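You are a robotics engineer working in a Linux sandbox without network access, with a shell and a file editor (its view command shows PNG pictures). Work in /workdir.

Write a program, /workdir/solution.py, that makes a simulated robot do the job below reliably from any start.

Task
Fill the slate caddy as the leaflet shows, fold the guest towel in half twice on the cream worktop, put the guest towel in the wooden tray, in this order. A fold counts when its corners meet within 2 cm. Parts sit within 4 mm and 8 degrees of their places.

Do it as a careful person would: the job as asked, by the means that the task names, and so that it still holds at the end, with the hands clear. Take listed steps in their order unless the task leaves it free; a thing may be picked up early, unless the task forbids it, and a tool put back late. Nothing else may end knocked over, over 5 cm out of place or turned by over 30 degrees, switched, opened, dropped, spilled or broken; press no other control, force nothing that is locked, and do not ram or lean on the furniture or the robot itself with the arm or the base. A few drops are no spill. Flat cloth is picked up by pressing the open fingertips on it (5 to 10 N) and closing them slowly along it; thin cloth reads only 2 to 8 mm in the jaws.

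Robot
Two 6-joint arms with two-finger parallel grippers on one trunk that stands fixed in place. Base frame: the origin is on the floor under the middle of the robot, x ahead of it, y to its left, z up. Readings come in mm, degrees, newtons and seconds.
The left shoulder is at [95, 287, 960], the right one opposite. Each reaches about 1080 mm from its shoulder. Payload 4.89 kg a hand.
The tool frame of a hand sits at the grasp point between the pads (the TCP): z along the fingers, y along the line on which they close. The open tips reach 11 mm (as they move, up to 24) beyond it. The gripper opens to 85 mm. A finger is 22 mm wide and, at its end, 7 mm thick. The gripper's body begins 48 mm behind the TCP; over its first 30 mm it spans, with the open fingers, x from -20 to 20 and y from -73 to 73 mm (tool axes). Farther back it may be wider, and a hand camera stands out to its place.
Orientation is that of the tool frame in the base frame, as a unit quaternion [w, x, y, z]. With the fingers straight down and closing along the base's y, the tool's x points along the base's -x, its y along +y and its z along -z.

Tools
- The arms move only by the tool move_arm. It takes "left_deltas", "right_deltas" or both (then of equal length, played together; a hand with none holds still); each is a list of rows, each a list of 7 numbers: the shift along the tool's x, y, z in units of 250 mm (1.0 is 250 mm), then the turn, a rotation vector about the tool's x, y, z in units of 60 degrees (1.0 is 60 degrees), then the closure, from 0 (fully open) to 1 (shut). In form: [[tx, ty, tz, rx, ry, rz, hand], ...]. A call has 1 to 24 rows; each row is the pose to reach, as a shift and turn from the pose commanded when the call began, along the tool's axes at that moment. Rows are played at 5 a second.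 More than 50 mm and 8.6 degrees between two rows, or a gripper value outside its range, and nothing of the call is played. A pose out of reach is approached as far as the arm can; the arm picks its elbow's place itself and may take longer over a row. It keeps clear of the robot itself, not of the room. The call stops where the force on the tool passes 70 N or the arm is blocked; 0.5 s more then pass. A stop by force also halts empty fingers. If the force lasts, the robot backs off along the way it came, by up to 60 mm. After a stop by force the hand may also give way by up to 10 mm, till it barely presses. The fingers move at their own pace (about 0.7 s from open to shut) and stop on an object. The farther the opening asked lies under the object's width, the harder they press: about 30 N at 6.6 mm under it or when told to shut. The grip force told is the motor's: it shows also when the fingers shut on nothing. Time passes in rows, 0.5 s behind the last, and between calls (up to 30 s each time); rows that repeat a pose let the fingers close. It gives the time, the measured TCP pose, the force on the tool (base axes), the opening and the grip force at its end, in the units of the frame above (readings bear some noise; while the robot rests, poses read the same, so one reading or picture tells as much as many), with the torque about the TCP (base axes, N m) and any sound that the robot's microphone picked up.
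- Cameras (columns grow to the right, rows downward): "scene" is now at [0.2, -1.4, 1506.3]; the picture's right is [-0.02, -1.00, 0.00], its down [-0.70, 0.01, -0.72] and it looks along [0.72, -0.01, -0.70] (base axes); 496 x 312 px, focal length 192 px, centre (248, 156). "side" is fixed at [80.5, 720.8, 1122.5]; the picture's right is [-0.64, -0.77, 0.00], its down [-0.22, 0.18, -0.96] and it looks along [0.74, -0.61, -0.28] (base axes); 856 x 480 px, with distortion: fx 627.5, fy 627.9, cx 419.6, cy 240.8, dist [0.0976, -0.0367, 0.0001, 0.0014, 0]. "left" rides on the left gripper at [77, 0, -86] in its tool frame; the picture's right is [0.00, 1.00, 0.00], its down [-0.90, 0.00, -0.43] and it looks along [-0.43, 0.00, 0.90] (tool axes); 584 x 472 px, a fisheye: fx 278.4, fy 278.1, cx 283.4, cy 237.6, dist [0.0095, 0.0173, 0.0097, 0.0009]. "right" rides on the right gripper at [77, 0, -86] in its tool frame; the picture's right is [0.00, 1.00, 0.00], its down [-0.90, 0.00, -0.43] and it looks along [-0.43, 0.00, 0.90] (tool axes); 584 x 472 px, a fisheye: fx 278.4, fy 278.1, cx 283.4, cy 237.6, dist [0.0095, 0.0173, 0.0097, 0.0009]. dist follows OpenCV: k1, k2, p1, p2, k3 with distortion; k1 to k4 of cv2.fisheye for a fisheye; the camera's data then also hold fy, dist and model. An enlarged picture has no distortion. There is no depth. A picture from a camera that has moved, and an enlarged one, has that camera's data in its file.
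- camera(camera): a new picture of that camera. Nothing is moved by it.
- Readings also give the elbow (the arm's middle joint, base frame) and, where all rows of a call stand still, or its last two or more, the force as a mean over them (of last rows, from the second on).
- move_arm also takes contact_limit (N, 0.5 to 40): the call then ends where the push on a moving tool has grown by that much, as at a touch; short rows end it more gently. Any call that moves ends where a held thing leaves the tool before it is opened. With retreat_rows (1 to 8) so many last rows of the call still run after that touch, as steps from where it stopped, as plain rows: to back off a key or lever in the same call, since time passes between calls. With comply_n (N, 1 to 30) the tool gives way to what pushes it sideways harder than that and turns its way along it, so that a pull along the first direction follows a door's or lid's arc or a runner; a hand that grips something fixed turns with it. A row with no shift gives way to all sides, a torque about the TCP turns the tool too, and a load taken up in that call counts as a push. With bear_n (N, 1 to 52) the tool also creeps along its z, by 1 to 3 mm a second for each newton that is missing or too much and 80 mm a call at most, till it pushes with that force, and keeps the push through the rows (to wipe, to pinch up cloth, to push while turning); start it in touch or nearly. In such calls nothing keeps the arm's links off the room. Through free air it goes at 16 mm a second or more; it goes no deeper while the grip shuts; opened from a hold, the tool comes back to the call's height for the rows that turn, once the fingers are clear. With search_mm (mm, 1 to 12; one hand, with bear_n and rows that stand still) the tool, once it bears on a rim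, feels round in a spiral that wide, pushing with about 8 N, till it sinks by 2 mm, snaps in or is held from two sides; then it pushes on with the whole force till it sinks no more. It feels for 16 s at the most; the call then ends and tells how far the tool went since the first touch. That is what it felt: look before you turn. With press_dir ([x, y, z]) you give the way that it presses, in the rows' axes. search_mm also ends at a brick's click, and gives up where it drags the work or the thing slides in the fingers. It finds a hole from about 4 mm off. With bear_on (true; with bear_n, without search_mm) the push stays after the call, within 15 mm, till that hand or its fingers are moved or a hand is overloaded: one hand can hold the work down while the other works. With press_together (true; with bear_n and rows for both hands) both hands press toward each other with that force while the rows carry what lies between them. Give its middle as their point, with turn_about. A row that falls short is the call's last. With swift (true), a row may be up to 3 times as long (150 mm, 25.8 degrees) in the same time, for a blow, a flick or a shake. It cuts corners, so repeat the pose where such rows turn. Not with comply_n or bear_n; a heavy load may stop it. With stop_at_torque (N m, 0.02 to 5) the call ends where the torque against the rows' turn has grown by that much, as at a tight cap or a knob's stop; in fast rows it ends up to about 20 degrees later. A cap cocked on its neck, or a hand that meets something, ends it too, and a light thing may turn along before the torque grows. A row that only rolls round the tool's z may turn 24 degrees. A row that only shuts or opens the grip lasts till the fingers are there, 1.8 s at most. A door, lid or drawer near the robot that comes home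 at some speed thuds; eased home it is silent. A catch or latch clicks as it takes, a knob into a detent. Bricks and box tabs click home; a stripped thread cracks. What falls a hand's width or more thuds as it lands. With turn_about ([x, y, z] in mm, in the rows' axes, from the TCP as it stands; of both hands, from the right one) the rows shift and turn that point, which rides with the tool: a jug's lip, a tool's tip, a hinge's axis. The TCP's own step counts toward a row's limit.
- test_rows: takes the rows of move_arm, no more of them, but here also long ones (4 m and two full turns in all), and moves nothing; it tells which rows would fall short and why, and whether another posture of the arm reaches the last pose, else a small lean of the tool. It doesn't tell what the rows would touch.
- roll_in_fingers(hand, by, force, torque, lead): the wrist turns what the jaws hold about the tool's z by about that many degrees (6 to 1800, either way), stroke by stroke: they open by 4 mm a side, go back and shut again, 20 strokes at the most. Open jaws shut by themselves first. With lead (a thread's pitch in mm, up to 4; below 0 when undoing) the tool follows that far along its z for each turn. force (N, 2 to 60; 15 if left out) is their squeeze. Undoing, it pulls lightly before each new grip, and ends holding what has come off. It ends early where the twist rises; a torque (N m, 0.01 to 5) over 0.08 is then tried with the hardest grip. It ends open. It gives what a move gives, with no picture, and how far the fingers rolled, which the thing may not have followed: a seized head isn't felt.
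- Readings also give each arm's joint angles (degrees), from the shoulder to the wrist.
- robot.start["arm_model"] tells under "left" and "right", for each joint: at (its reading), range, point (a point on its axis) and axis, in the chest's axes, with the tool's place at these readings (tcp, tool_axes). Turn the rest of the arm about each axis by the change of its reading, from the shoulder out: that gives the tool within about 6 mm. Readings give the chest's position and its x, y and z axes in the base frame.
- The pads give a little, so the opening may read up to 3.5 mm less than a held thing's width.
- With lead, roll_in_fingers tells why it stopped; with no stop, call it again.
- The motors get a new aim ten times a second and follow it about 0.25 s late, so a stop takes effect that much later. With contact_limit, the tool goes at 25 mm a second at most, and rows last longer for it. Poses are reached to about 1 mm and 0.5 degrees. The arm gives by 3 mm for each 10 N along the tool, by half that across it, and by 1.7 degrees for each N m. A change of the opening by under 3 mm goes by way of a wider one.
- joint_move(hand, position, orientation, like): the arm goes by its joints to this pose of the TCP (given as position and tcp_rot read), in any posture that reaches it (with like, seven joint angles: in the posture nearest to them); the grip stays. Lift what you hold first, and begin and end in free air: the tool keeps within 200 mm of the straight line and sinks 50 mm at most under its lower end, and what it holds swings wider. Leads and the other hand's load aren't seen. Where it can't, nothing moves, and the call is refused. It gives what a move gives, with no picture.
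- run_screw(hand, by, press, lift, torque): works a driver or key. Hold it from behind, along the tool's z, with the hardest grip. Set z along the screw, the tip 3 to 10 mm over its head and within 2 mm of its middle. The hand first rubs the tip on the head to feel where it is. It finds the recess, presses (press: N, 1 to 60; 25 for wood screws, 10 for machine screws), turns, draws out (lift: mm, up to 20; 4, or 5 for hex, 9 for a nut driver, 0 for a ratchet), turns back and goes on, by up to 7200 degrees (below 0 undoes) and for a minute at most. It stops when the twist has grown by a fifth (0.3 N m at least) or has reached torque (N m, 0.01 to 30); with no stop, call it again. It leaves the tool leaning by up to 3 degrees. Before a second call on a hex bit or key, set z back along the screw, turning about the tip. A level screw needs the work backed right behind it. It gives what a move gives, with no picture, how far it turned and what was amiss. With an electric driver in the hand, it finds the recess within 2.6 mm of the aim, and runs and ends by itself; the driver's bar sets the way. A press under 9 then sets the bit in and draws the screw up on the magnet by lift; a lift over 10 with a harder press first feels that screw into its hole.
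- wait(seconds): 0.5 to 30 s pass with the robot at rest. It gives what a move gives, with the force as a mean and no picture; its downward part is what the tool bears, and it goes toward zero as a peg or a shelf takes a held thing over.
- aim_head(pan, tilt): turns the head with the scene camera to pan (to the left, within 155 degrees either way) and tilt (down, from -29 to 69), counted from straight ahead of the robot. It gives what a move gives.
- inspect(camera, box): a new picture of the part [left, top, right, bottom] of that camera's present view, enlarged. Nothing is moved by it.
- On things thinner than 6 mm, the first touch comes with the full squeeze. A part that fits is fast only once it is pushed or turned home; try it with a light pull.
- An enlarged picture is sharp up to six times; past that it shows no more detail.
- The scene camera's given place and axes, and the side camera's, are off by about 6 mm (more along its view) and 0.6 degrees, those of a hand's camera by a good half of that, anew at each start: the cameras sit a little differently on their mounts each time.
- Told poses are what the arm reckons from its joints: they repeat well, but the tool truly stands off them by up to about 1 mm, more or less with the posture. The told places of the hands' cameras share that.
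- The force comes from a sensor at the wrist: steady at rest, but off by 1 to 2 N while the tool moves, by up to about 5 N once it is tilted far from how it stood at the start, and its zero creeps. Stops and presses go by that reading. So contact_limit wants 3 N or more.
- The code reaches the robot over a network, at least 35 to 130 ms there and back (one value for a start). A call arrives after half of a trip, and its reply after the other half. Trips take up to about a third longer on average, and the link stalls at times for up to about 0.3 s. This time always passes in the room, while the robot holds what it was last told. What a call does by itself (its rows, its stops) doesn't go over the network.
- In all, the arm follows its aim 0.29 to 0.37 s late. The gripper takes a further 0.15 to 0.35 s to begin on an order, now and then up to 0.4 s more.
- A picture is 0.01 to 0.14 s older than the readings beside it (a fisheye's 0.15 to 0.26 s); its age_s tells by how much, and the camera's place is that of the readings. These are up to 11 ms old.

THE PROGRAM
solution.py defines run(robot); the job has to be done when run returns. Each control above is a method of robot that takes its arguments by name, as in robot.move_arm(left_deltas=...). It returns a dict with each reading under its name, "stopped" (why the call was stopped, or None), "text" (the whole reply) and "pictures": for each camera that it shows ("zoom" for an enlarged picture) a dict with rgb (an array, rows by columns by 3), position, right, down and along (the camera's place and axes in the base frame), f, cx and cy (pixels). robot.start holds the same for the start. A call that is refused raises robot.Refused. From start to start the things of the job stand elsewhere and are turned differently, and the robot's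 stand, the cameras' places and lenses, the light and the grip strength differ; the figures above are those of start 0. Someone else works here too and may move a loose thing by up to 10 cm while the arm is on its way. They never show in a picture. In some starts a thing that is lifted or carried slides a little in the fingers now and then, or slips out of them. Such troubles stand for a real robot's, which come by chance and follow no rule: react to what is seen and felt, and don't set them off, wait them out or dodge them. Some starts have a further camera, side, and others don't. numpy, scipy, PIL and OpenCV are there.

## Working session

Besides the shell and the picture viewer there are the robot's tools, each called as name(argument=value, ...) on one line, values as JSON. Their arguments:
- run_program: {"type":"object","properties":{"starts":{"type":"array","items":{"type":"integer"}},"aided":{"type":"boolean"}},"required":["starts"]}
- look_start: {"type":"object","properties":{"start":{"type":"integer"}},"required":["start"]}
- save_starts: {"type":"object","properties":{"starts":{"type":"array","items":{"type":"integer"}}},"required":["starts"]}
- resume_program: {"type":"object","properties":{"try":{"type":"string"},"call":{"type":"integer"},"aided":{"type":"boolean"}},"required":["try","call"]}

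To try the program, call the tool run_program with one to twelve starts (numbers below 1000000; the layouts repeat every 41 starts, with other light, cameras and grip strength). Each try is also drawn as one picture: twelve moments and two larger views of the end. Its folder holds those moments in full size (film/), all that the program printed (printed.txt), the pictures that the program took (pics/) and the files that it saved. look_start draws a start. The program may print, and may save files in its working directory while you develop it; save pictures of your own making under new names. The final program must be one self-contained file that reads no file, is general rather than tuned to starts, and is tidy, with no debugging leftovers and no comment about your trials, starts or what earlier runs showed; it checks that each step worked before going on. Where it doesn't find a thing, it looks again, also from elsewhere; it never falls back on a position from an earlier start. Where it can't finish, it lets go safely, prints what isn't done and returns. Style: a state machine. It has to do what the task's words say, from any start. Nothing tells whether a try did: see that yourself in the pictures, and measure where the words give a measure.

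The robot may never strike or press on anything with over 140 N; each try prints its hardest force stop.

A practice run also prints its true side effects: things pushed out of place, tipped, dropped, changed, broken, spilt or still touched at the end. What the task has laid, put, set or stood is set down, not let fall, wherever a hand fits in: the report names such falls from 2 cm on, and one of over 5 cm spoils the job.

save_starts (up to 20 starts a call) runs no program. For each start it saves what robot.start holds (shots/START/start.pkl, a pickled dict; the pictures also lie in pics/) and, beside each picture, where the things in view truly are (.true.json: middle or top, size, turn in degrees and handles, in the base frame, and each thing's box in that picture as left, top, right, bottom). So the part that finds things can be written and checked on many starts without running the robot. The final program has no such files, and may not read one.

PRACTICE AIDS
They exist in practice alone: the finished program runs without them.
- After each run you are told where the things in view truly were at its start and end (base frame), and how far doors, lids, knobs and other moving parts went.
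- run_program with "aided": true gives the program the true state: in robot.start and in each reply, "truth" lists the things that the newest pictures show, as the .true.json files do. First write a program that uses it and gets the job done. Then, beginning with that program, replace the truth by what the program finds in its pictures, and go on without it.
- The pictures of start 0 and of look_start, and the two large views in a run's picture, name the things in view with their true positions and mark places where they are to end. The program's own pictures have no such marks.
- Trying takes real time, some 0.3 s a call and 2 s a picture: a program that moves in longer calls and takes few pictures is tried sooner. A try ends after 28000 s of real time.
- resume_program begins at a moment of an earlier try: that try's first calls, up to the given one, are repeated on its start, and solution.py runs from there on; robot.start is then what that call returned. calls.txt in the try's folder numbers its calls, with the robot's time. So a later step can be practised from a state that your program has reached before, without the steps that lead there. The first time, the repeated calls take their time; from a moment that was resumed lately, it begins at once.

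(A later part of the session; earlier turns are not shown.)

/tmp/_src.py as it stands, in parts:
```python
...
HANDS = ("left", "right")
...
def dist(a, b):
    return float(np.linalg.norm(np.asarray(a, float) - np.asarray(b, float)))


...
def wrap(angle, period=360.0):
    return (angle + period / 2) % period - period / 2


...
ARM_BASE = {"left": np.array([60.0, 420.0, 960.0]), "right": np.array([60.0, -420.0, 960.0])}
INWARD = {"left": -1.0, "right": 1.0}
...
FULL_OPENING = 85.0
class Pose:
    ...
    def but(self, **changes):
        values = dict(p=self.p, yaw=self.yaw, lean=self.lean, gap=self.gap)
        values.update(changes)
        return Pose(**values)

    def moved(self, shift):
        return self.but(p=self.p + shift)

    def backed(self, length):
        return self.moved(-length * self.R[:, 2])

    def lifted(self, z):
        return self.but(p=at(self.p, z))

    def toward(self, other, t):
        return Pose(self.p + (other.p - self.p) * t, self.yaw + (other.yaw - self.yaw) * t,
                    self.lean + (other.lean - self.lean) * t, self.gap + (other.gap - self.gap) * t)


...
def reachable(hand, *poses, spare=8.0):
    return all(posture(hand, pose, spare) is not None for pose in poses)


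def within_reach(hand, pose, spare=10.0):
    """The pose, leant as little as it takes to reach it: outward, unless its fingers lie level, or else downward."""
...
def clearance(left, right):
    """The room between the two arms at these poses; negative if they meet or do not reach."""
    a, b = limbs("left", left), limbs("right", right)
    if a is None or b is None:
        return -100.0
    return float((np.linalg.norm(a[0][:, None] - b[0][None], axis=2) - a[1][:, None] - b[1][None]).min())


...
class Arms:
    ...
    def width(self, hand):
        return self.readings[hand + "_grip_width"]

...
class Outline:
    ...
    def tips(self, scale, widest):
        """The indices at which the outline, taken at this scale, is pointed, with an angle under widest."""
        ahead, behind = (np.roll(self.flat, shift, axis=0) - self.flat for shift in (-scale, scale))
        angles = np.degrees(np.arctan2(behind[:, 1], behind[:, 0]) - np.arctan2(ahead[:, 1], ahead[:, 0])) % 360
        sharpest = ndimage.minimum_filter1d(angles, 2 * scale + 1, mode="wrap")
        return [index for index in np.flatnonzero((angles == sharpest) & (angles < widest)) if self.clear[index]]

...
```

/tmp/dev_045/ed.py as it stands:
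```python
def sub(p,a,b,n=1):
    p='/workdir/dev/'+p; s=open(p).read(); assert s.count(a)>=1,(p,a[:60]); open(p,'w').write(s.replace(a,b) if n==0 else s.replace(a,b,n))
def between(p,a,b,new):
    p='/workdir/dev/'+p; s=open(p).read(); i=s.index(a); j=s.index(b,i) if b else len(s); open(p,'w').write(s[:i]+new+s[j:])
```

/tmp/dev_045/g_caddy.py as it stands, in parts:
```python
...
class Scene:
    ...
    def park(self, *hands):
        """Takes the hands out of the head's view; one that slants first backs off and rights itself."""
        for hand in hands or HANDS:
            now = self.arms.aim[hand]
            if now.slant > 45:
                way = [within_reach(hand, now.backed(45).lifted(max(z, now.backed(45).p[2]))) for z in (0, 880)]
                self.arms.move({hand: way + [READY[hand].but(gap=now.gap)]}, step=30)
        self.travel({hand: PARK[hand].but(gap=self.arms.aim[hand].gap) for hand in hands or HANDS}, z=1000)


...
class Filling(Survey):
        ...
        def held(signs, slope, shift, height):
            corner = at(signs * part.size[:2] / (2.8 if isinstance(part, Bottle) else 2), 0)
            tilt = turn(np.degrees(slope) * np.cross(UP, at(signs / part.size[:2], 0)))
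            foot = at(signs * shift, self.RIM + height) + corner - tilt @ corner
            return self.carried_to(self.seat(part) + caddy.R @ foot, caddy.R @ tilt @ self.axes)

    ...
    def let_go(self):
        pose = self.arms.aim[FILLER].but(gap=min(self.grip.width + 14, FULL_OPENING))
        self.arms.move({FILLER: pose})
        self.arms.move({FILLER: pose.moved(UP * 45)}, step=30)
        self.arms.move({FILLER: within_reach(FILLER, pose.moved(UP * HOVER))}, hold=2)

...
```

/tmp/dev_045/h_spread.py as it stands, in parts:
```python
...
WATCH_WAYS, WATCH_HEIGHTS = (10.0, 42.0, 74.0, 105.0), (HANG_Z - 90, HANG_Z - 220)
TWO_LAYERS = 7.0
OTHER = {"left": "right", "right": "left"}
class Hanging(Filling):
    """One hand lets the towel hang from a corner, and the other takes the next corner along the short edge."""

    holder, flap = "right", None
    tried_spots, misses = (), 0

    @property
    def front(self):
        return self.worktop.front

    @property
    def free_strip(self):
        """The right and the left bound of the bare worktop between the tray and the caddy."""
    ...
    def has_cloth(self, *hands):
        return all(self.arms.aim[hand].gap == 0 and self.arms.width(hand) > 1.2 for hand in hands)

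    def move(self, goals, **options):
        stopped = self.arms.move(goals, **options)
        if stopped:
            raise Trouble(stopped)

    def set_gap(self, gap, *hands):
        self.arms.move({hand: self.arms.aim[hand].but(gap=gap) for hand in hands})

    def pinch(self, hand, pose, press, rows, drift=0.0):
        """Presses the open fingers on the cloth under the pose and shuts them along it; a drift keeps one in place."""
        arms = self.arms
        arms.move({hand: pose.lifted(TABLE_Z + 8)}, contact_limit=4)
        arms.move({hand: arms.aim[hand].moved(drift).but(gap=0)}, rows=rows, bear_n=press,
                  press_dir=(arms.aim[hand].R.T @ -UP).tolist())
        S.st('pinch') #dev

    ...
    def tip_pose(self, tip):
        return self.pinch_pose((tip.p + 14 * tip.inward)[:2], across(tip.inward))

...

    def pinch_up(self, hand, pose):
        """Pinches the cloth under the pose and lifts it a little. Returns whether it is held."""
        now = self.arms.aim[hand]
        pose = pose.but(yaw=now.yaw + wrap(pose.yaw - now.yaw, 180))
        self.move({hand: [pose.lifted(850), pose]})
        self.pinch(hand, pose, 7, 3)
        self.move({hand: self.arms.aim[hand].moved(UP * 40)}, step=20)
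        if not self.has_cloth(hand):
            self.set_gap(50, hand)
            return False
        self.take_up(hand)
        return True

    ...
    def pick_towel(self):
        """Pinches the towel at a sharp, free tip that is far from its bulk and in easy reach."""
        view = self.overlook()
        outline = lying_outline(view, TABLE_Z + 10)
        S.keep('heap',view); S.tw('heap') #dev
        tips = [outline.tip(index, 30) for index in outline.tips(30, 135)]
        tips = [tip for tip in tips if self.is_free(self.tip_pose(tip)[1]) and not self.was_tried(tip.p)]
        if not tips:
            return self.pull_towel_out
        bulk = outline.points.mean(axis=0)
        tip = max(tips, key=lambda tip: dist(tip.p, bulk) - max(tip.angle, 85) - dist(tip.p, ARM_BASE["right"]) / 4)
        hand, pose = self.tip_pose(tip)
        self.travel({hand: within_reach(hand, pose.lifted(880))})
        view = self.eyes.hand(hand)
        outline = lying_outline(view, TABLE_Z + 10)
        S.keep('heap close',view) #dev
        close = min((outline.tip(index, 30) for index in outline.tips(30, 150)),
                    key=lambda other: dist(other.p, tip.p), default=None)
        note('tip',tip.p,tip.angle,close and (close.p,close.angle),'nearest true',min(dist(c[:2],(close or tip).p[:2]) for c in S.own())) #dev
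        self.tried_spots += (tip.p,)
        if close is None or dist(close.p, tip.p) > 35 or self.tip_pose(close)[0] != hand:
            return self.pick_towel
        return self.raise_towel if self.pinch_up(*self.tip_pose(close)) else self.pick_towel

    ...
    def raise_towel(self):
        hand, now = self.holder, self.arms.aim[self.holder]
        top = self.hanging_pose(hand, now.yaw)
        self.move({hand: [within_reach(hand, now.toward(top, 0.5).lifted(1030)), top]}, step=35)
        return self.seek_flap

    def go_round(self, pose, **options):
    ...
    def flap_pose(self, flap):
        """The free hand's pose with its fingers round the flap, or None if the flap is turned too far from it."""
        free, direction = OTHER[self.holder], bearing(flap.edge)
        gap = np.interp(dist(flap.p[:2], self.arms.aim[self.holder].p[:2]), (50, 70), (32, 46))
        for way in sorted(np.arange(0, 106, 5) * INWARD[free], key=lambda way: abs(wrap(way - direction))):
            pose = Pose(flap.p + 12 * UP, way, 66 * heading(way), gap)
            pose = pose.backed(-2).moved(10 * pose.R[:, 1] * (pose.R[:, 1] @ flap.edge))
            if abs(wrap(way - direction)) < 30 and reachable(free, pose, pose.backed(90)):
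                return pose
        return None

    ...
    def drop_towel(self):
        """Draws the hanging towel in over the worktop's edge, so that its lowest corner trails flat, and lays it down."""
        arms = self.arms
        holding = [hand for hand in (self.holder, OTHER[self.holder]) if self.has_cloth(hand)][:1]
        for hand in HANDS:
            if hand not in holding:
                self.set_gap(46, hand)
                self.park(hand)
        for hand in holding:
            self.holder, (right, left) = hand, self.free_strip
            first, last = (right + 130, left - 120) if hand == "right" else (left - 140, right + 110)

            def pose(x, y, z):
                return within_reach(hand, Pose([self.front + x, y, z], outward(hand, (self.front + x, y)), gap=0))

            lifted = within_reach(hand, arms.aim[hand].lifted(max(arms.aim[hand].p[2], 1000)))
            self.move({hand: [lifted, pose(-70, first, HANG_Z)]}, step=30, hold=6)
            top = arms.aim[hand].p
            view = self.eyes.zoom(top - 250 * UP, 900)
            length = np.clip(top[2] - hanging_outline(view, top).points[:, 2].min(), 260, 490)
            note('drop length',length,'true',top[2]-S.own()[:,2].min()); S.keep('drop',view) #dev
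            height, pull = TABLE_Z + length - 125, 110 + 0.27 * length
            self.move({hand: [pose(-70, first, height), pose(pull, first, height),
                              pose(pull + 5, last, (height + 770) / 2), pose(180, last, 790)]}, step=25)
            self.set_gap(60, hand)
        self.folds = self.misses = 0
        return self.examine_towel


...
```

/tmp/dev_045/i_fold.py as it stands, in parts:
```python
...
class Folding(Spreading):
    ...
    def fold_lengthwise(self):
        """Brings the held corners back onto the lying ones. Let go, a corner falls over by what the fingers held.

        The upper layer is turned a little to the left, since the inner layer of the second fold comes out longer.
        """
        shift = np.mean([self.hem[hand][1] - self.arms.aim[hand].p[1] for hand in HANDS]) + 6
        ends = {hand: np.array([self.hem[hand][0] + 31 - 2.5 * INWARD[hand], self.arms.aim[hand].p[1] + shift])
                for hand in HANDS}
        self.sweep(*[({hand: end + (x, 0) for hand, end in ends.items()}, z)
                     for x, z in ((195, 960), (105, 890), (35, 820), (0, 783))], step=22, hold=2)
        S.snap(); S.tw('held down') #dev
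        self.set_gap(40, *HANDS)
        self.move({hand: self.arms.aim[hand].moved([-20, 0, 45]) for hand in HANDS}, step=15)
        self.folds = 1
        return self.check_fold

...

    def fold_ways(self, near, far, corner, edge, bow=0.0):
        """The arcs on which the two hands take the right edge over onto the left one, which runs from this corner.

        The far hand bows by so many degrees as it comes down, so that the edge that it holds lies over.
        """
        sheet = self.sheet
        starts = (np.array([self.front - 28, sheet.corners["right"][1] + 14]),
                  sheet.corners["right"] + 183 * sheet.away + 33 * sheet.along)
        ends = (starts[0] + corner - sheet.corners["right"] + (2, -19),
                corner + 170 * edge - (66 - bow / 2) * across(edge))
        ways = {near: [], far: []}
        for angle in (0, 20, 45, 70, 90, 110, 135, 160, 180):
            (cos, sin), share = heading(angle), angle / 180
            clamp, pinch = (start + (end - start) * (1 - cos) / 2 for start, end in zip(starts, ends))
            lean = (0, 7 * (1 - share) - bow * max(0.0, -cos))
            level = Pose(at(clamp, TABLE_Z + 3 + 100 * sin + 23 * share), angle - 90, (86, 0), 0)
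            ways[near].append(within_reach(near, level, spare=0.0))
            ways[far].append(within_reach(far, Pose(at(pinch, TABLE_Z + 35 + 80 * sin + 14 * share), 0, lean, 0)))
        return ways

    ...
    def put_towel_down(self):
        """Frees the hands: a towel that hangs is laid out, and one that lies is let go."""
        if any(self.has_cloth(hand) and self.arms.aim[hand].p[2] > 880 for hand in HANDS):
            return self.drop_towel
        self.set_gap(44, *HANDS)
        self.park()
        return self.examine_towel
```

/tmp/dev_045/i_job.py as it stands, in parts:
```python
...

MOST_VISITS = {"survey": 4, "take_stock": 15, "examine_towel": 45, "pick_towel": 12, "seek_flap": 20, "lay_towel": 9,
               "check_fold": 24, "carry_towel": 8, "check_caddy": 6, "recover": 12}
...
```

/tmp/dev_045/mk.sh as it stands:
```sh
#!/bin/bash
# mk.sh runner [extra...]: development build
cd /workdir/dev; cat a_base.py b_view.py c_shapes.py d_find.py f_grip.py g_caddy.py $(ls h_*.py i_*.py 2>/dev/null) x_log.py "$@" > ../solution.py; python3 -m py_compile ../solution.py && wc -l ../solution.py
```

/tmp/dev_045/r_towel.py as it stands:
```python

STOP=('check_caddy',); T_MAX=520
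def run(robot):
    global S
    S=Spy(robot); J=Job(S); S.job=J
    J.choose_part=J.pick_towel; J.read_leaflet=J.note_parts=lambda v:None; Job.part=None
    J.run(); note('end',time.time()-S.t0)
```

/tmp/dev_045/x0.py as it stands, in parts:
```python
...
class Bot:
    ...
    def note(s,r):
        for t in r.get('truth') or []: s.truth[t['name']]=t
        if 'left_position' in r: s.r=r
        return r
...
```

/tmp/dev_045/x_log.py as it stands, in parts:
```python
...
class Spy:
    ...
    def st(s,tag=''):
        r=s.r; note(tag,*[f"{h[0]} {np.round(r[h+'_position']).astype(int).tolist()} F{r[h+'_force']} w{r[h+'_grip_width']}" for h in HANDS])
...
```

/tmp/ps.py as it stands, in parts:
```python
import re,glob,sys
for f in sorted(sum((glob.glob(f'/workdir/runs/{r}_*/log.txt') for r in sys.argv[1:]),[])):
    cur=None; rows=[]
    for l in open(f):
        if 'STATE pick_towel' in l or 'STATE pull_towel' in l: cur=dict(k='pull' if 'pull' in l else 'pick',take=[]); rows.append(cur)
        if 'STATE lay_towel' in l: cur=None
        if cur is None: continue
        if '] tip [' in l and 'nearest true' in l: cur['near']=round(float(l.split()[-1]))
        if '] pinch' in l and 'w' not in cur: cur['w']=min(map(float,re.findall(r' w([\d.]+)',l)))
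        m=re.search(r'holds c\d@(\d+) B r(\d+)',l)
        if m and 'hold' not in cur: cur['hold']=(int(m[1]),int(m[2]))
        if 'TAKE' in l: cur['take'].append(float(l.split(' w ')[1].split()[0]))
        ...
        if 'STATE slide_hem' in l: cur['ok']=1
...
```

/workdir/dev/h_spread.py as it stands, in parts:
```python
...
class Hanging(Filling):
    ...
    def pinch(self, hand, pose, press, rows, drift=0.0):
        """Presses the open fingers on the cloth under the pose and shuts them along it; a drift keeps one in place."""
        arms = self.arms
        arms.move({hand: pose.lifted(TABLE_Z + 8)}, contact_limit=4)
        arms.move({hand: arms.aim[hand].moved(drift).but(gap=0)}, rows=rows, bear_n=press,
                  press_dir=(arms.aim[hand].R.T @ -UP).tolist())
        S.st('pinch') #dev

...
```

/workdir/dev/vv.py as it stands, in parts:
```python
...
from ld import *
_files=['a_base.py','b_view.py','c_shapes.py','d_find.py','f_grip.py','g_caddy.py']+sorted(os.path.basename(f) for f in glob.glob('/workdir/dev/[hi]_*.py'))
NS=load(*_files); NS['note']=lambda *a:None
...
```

View /workdir/out/m.png

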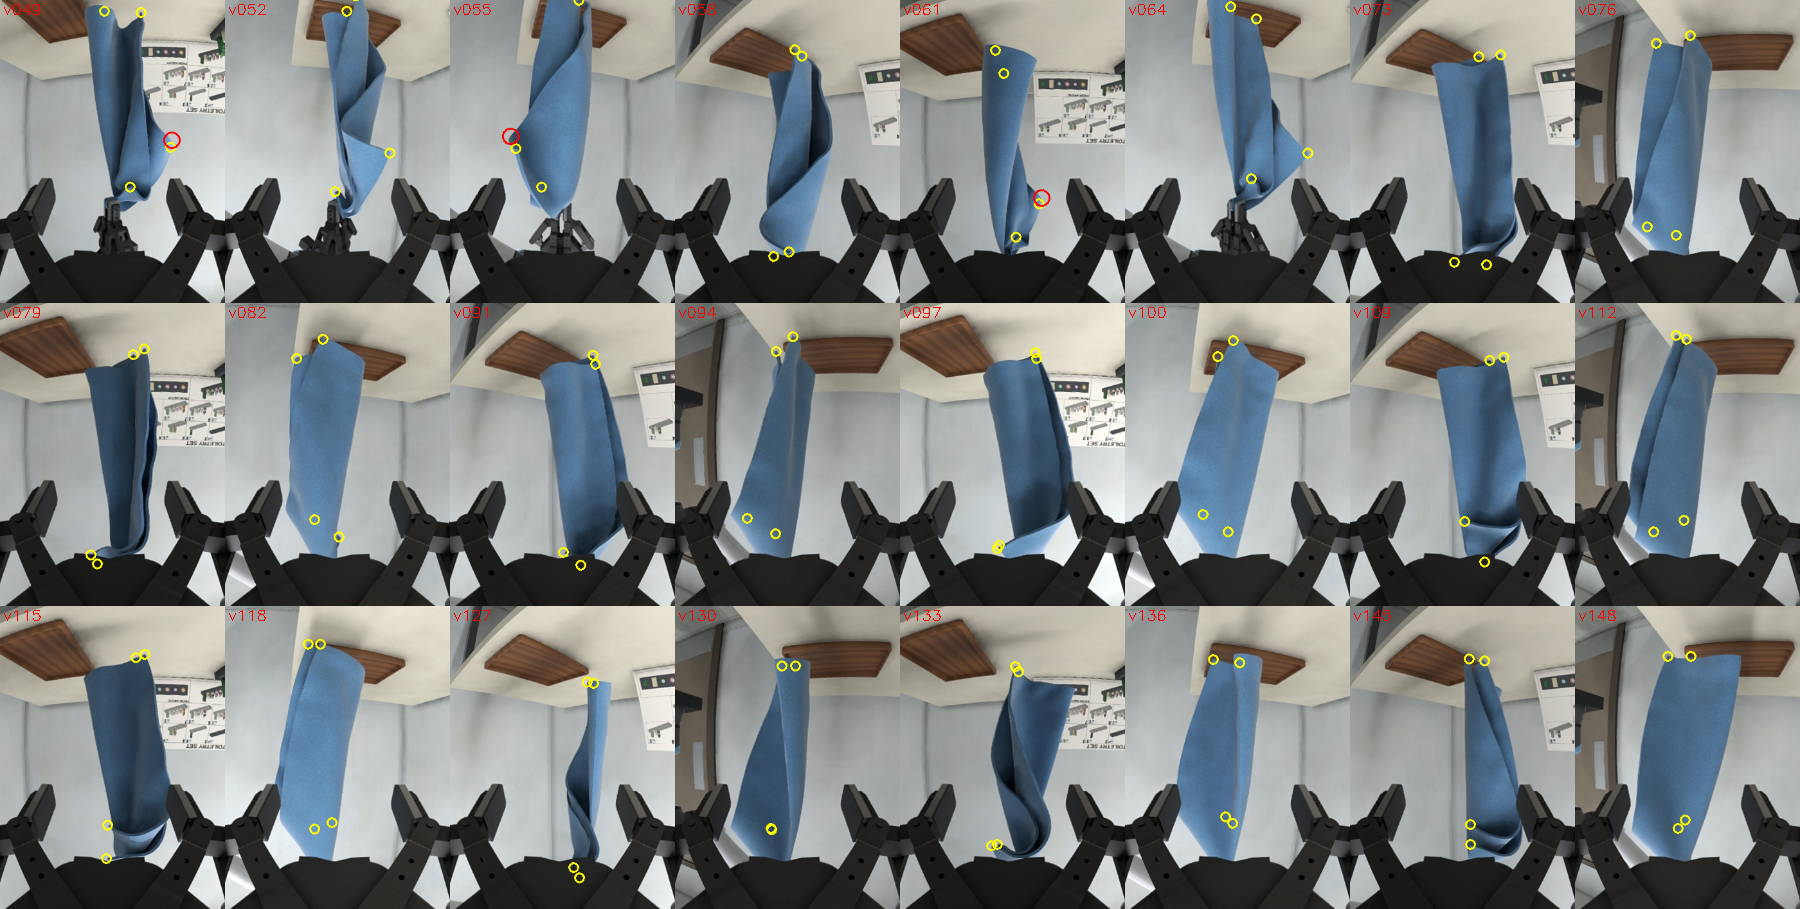

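```bash
cd /workdir/dev; python3 - <<'E'
from ed import *
sub('g_caddy.py','''        """Takes the hands out of the head's view; one that slants first backs off and rights itself."""''','''        """Takes the hands out of the head's view; one that slants first backs off the worktop and rights itself."""''')
sub('g_caddy.py','''                way = [within_reach(hand, now.backed(45).lifted(max(z, now.backed(45).p[2]))) for z in (0, 880)]
''','''                back = now.backed(45)
                way = [within_reach(hand, back.lifted(max(z, back.p[2]))) for z in (0, 880) if now.p[2] < 950]
''')
sub('h_spread.py','''    def pinch(self, hand, pose, press''','''    def let_go(self, *hands):
        """Opens the hands and parks them; if the arms are close, they first step apart."""
        aim = self.arms.aim
        self.set_gap(46, *hands)
        if clearance(aim["left"], aim["right"]) < 30:
            steps = {hand: aim[hand].moved([0, -60 * INWARD[hand], 0]).lifted(max(aim[hand].p[2], 860)) for hand in hands}
            self.move({hand: within_reach(hand, step) for hand, step in steps.items()}, step=25)
        self.park(*hands)

    def pinch(self, hand, pose, press''')
sub('h_spread.py','''        for hand in HANDS:
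            if hand not in holding:
                self.set_gap(46, hand)
                self.park(hand)
''','''        self.let_go(*(hand for hand in HANDS if hand not in holding))
''')
sub('i_fold.py','''        self.set_gap(44, *HANDS)
        self.park()
''','''        self.let_go(*HANDS)
''')
sub('h_spread.py','''    def pinch_up(self, hand, pose):
        """Pinches the cloth under the pose and lifts it a little. Returns whether it is held."""''','''    def pinch_up(self, hand, pose, thickest=FULL_OPENING):
        """Pinches the cloth under the pose and lifts it a little. Returns whether it is held, and no thicker than this."""''')
sub('h_spread.py','''        if not self.has_cloth(hand):
            self.set_gap(50, hand)
            return False
''','''        note('lifted w',self.arms.width(hand)) #dev
        if not self.has_cloth(hand) or self.arms.width(hand) > thickest:
            self.move({hand: [pose.but(gap=0), pose]})
            return False
''')
sub('h_spread.py','''        return self.raise_towel if self.pinch_up(*self.tip_pose(close)) else self.pick_towel''','''        return self.raise_towel if self.pinch_up(*self.tip_pose(close), ONE_LAYER_PINCHED) else self.pick_towel''')
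sub('h_spread.py','''TWO_LAYERS = 7.0''','''ONE_LAYER_PINCHED, TWO_LAYERS = 6.2, 7.0''')
sub('h_spread.py','''        """Pinches the towel at a sharp, free tip that is far from its bulk and in easy reach."""''','''        """Pinches the towel at a sharp, free tip that is far from its bulk and in easy reach.

        Every third time it takes another tip, since the same tip tends to give the same drape again.
        """''')
sub('h_spread.py','''        tip = max(tips, key=lambda tip: dist(tip.p, bulk) - max(tip.angle, 85) - dist(tip.p, ARM_BASE["right"]) / 4)
''','''        tips.sort(key=lambda tip: max(tip.angle, 85) + dist(tip.p, ARM_BASE["right"]) / 4 - dist(tip.p, bulk))
        tip = tips[1] if self.hangs % 3 == 2 and len(tips) > 1 and not self.tried_spots else tips[0]
''')
sub('h_spread.py','''    tried_spots, misses = (), 0''','''    tried_spots, misses, hangs = (), 0, 0''')
sub('h_spread.py','''        self.move({hand: [within_reach(hand, now.toward(top, 0.5).lifted(1030)), top]}, step=35)
''','''        self.move({hand: [within_reach(hand, now.toward(top, 0.5).lifted(1030)), top]}, step=35)
        self.hangs += 1
''')
sub('h_spread.py','''            if abs(wrap(way - direction)) < 30 and reachable(free, pose, pose.backed(90)):
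''','''            poses = {free: pose.backed(100), self.holder: self.arms.aim[self.holder]}
            if abs(wrap(way - direction)) < 30 and reachable(free, pose) and clearance(**poses) > 15:
''')
# folds
sub('i_fold.py','''for hand in HANDS]) + 6''','''for hand in HANDS]) + 8''')
between('i_fold.py','''    def fold_ways(''','''        ways = {near: [], far: []}''','''    def fold_ways(self, near, far, bow):
        """The arcs on which the two hands take the right edge over onto the left one.

        The far hand bows by so many degrees as it comes down, so that the edge that it holds lies over.
        """
        sheet, (left, right) = self.sheet, map(self.sheet.corners.get, HANDS)
        starts = np.array([self.front - 28, right[1] + 14]), right + 183 * sheet.away + 33 * sheet.along
        ends = starts[0] + left - right + (9, -13), left + 174 * sheet.away - (63 - bow / 2) * sheet.along
''')
E
sed -n '/def fold_ways/,/def clamp_layers/p' i_fold.py; cat ed.py
```

```text
    def fold_ways(self, near, far, bow):
        """The arcs on which the two hands take the right edge over onto the left one.

        The far hand bows by so many degrees as it comes down, so that the edge that it holds lies over.
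        """
        sheet, (left, right) = self.sheet, map(self.sheet.corners.get, HANDS)
        starts = np.array([self.front - 28, right[1] + 14]), right + 183 * sheet.away + 33 * sheet.along
        ends = starts[0] + left - right + (9, -13), left + 174 * sheet.away - (63 - bow / 2) * sheet.along
        ways = {near: [], far: []}
        for angle in (0, 20, 45, 70, 90, 110, 135, 160, 180):
            (cos, sin), share = heading(angle), angle / 180
            clamp, pinch = (start + (end - start) * (1 - cos) / 2 for start, end in zip(starts, ends))
            lean = (0, 7 * (1 - share) - bow * max(0.0, -cos))
            level = Pose(at(clamp, TABLE_Z + 3 + 100 * sin + 23 * share), angle - 90, (86, 0), 0)
            ways[near].append(within_reach(near, level, spare=0.0))
            ways[far].append(within_reach(far, Pose(at(pinch, TABLE_Z + 35 + 80 * sin + 14 * share), 0, lean, 0)))
        return ways

    def fold_merit(self, near, far, bow):
        """Rates a way to make the second fold by the room for the arms, how level the clamp stays, and the bow."""
        ways = self.fold_ways(near, far, self.sheet.corners["left"], self.sheet.away, bow)
        last = [within_reach(far, ways[far][-1].moved(shift).but(gap=26)) for shift in FAR_RELEASE]
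        pairs = [{near: a, far: b} for a, b in zip(ways[near] + ways[near][-1:] * len(last), ways[far] + last)]
        rooms = [clearance(*map(pair.get, HANDS)) for pair in pairs] + [room_for(far, pose, self.things()) for pose in last]
        return min(8.0, *rooms) + (ways[near][0].slant + ways[near][-1].slant / 2) + bow / 12

    def fold_across(self):
        """One hand clamps the two right corners, the other pinches the first fold's end, and both turn the half over."""
        arms, corner, edge = self.arms, self.sheet.corners["left"], self.sheet.away
        near, far, bow = max(((*hands, bow) for hands in (HANDS, HANDS[::-1]) for bow in (36, 24, 12, 0)),
                             key=lambda choice: self.fold_merit(*choice))
        ways = self.fold_ways(near, far, corner, edge, bow)
        note('near',near,'bow',bow,self.fold_merit(near,far,bow)-140,ways[near][-1].slant) #dev
        drift = at(18 * self.sheet.along, 0)
        pinch = ways[far][0].but(gap=44).moved(-drift)
        self.travel({far: pinch.lifted(790), near: READY[near].but(gap=44)})
        if not self.clamp_layers(near, ways[near][0].but(gap=44)):
            return self.check_fold
        self.pinch(far, pinch, 10, 5, drift)
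        if not self.has_cloth(*HANDS):
            return self.put_towel_down
        self.move({hand: way[1:5] for hand, way in ways.items()}, step=20, hold=2)
        view = self.eyes.zoom(at(corner + (80, -80), TABLE_Z), 480)
        S.st('top'); S.keep('top',view); S.tw('top') #dev
        seen = lying_outline(view, TABLE_Z + 2).corner_near(corner, 30, 150)
        note('lying corner',corner,seen and (seen.p,seen.edges,seen.lengths)) #dev
        if seen:
            ways = self.fold_ways(near, far, seen.p[:2], max(seen.edges, key=lambda edge: edge[0])[:2], bow)
        self.move({hand: way[5:] for hand, way in ways.items()}, step=20, hold=2)
        S.st('down'); S.keep('down',self.eyes.zoom(np.array([self.front + 80, self.fold_y, TABLE_Z]), 480)); S.tw('down') #dev
        self.folds = 2
        self.set_gap(26, far)
        self.move({far: [within_reach(far, arms.aim[far].moved(shift)) for shift in FAR_RELEASE[1:]]}, step=25)
        self.park(far)
        self.move({near: arms.aim[near].moved(UP * 6).but(gap=22)}, rows=2)
        return self.check_fold

    def clamp_layers(self, hand, pose):
def sub(p,a,b,n=1):
    p='/workdir/dev/'+p; s=open(p).read(); assert s.count(a)>=1,(p,a[:60]); open(p,'w').write(s.replace(a,b) if n==0 else s.replace(a,b,n))
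def between(p,a,b,new):
    p='/workdir/dev/'+p; s=open(p).read(); i=s.index(a); j=s.index(b,i) if b else len(s); open(p,'w').write(s[:i]+new+s[j:])
```

```bash
cd /workdir/dev; python3 - <<'E'
from ed import *
sub('i_fold.py','''self.fold_ways(near, far, self.sheet.corners["left"], self.sheet.away, bow)''','''self.fold_ways(near, far, bow)''')
sub('i_fold.py','''        arms, corner, edge = self.arms, self.sheet.corners["left"], self.sheet.away
''','''        arms = self.arms
''')
sub('i_fold.py','''self.fold_ways(near, far, corner, edge, bow)''','''self.fold_ways(near, far, bow)''')
between('i_fold.py','''        self.move({hand: way[1:5] for''','''        S.st('down')''','''        for legs in (slice(1, 5), slice(5, None)):
            self.move({hand: way[legs] for hand, way in ways.items()}, step=20, hold=2)
''')
sub('i_job.py','"pick_towel": 12','"pick_towel": 30')
sub('i_job.py','"seek_flap": 20','"raise_towel": 14')
E
sed -i 's/T_MAX=520/T_MAX=620/' r_towel.py; ./mk.sh r_towel.py
```

```text
2738 ../solution.py
```

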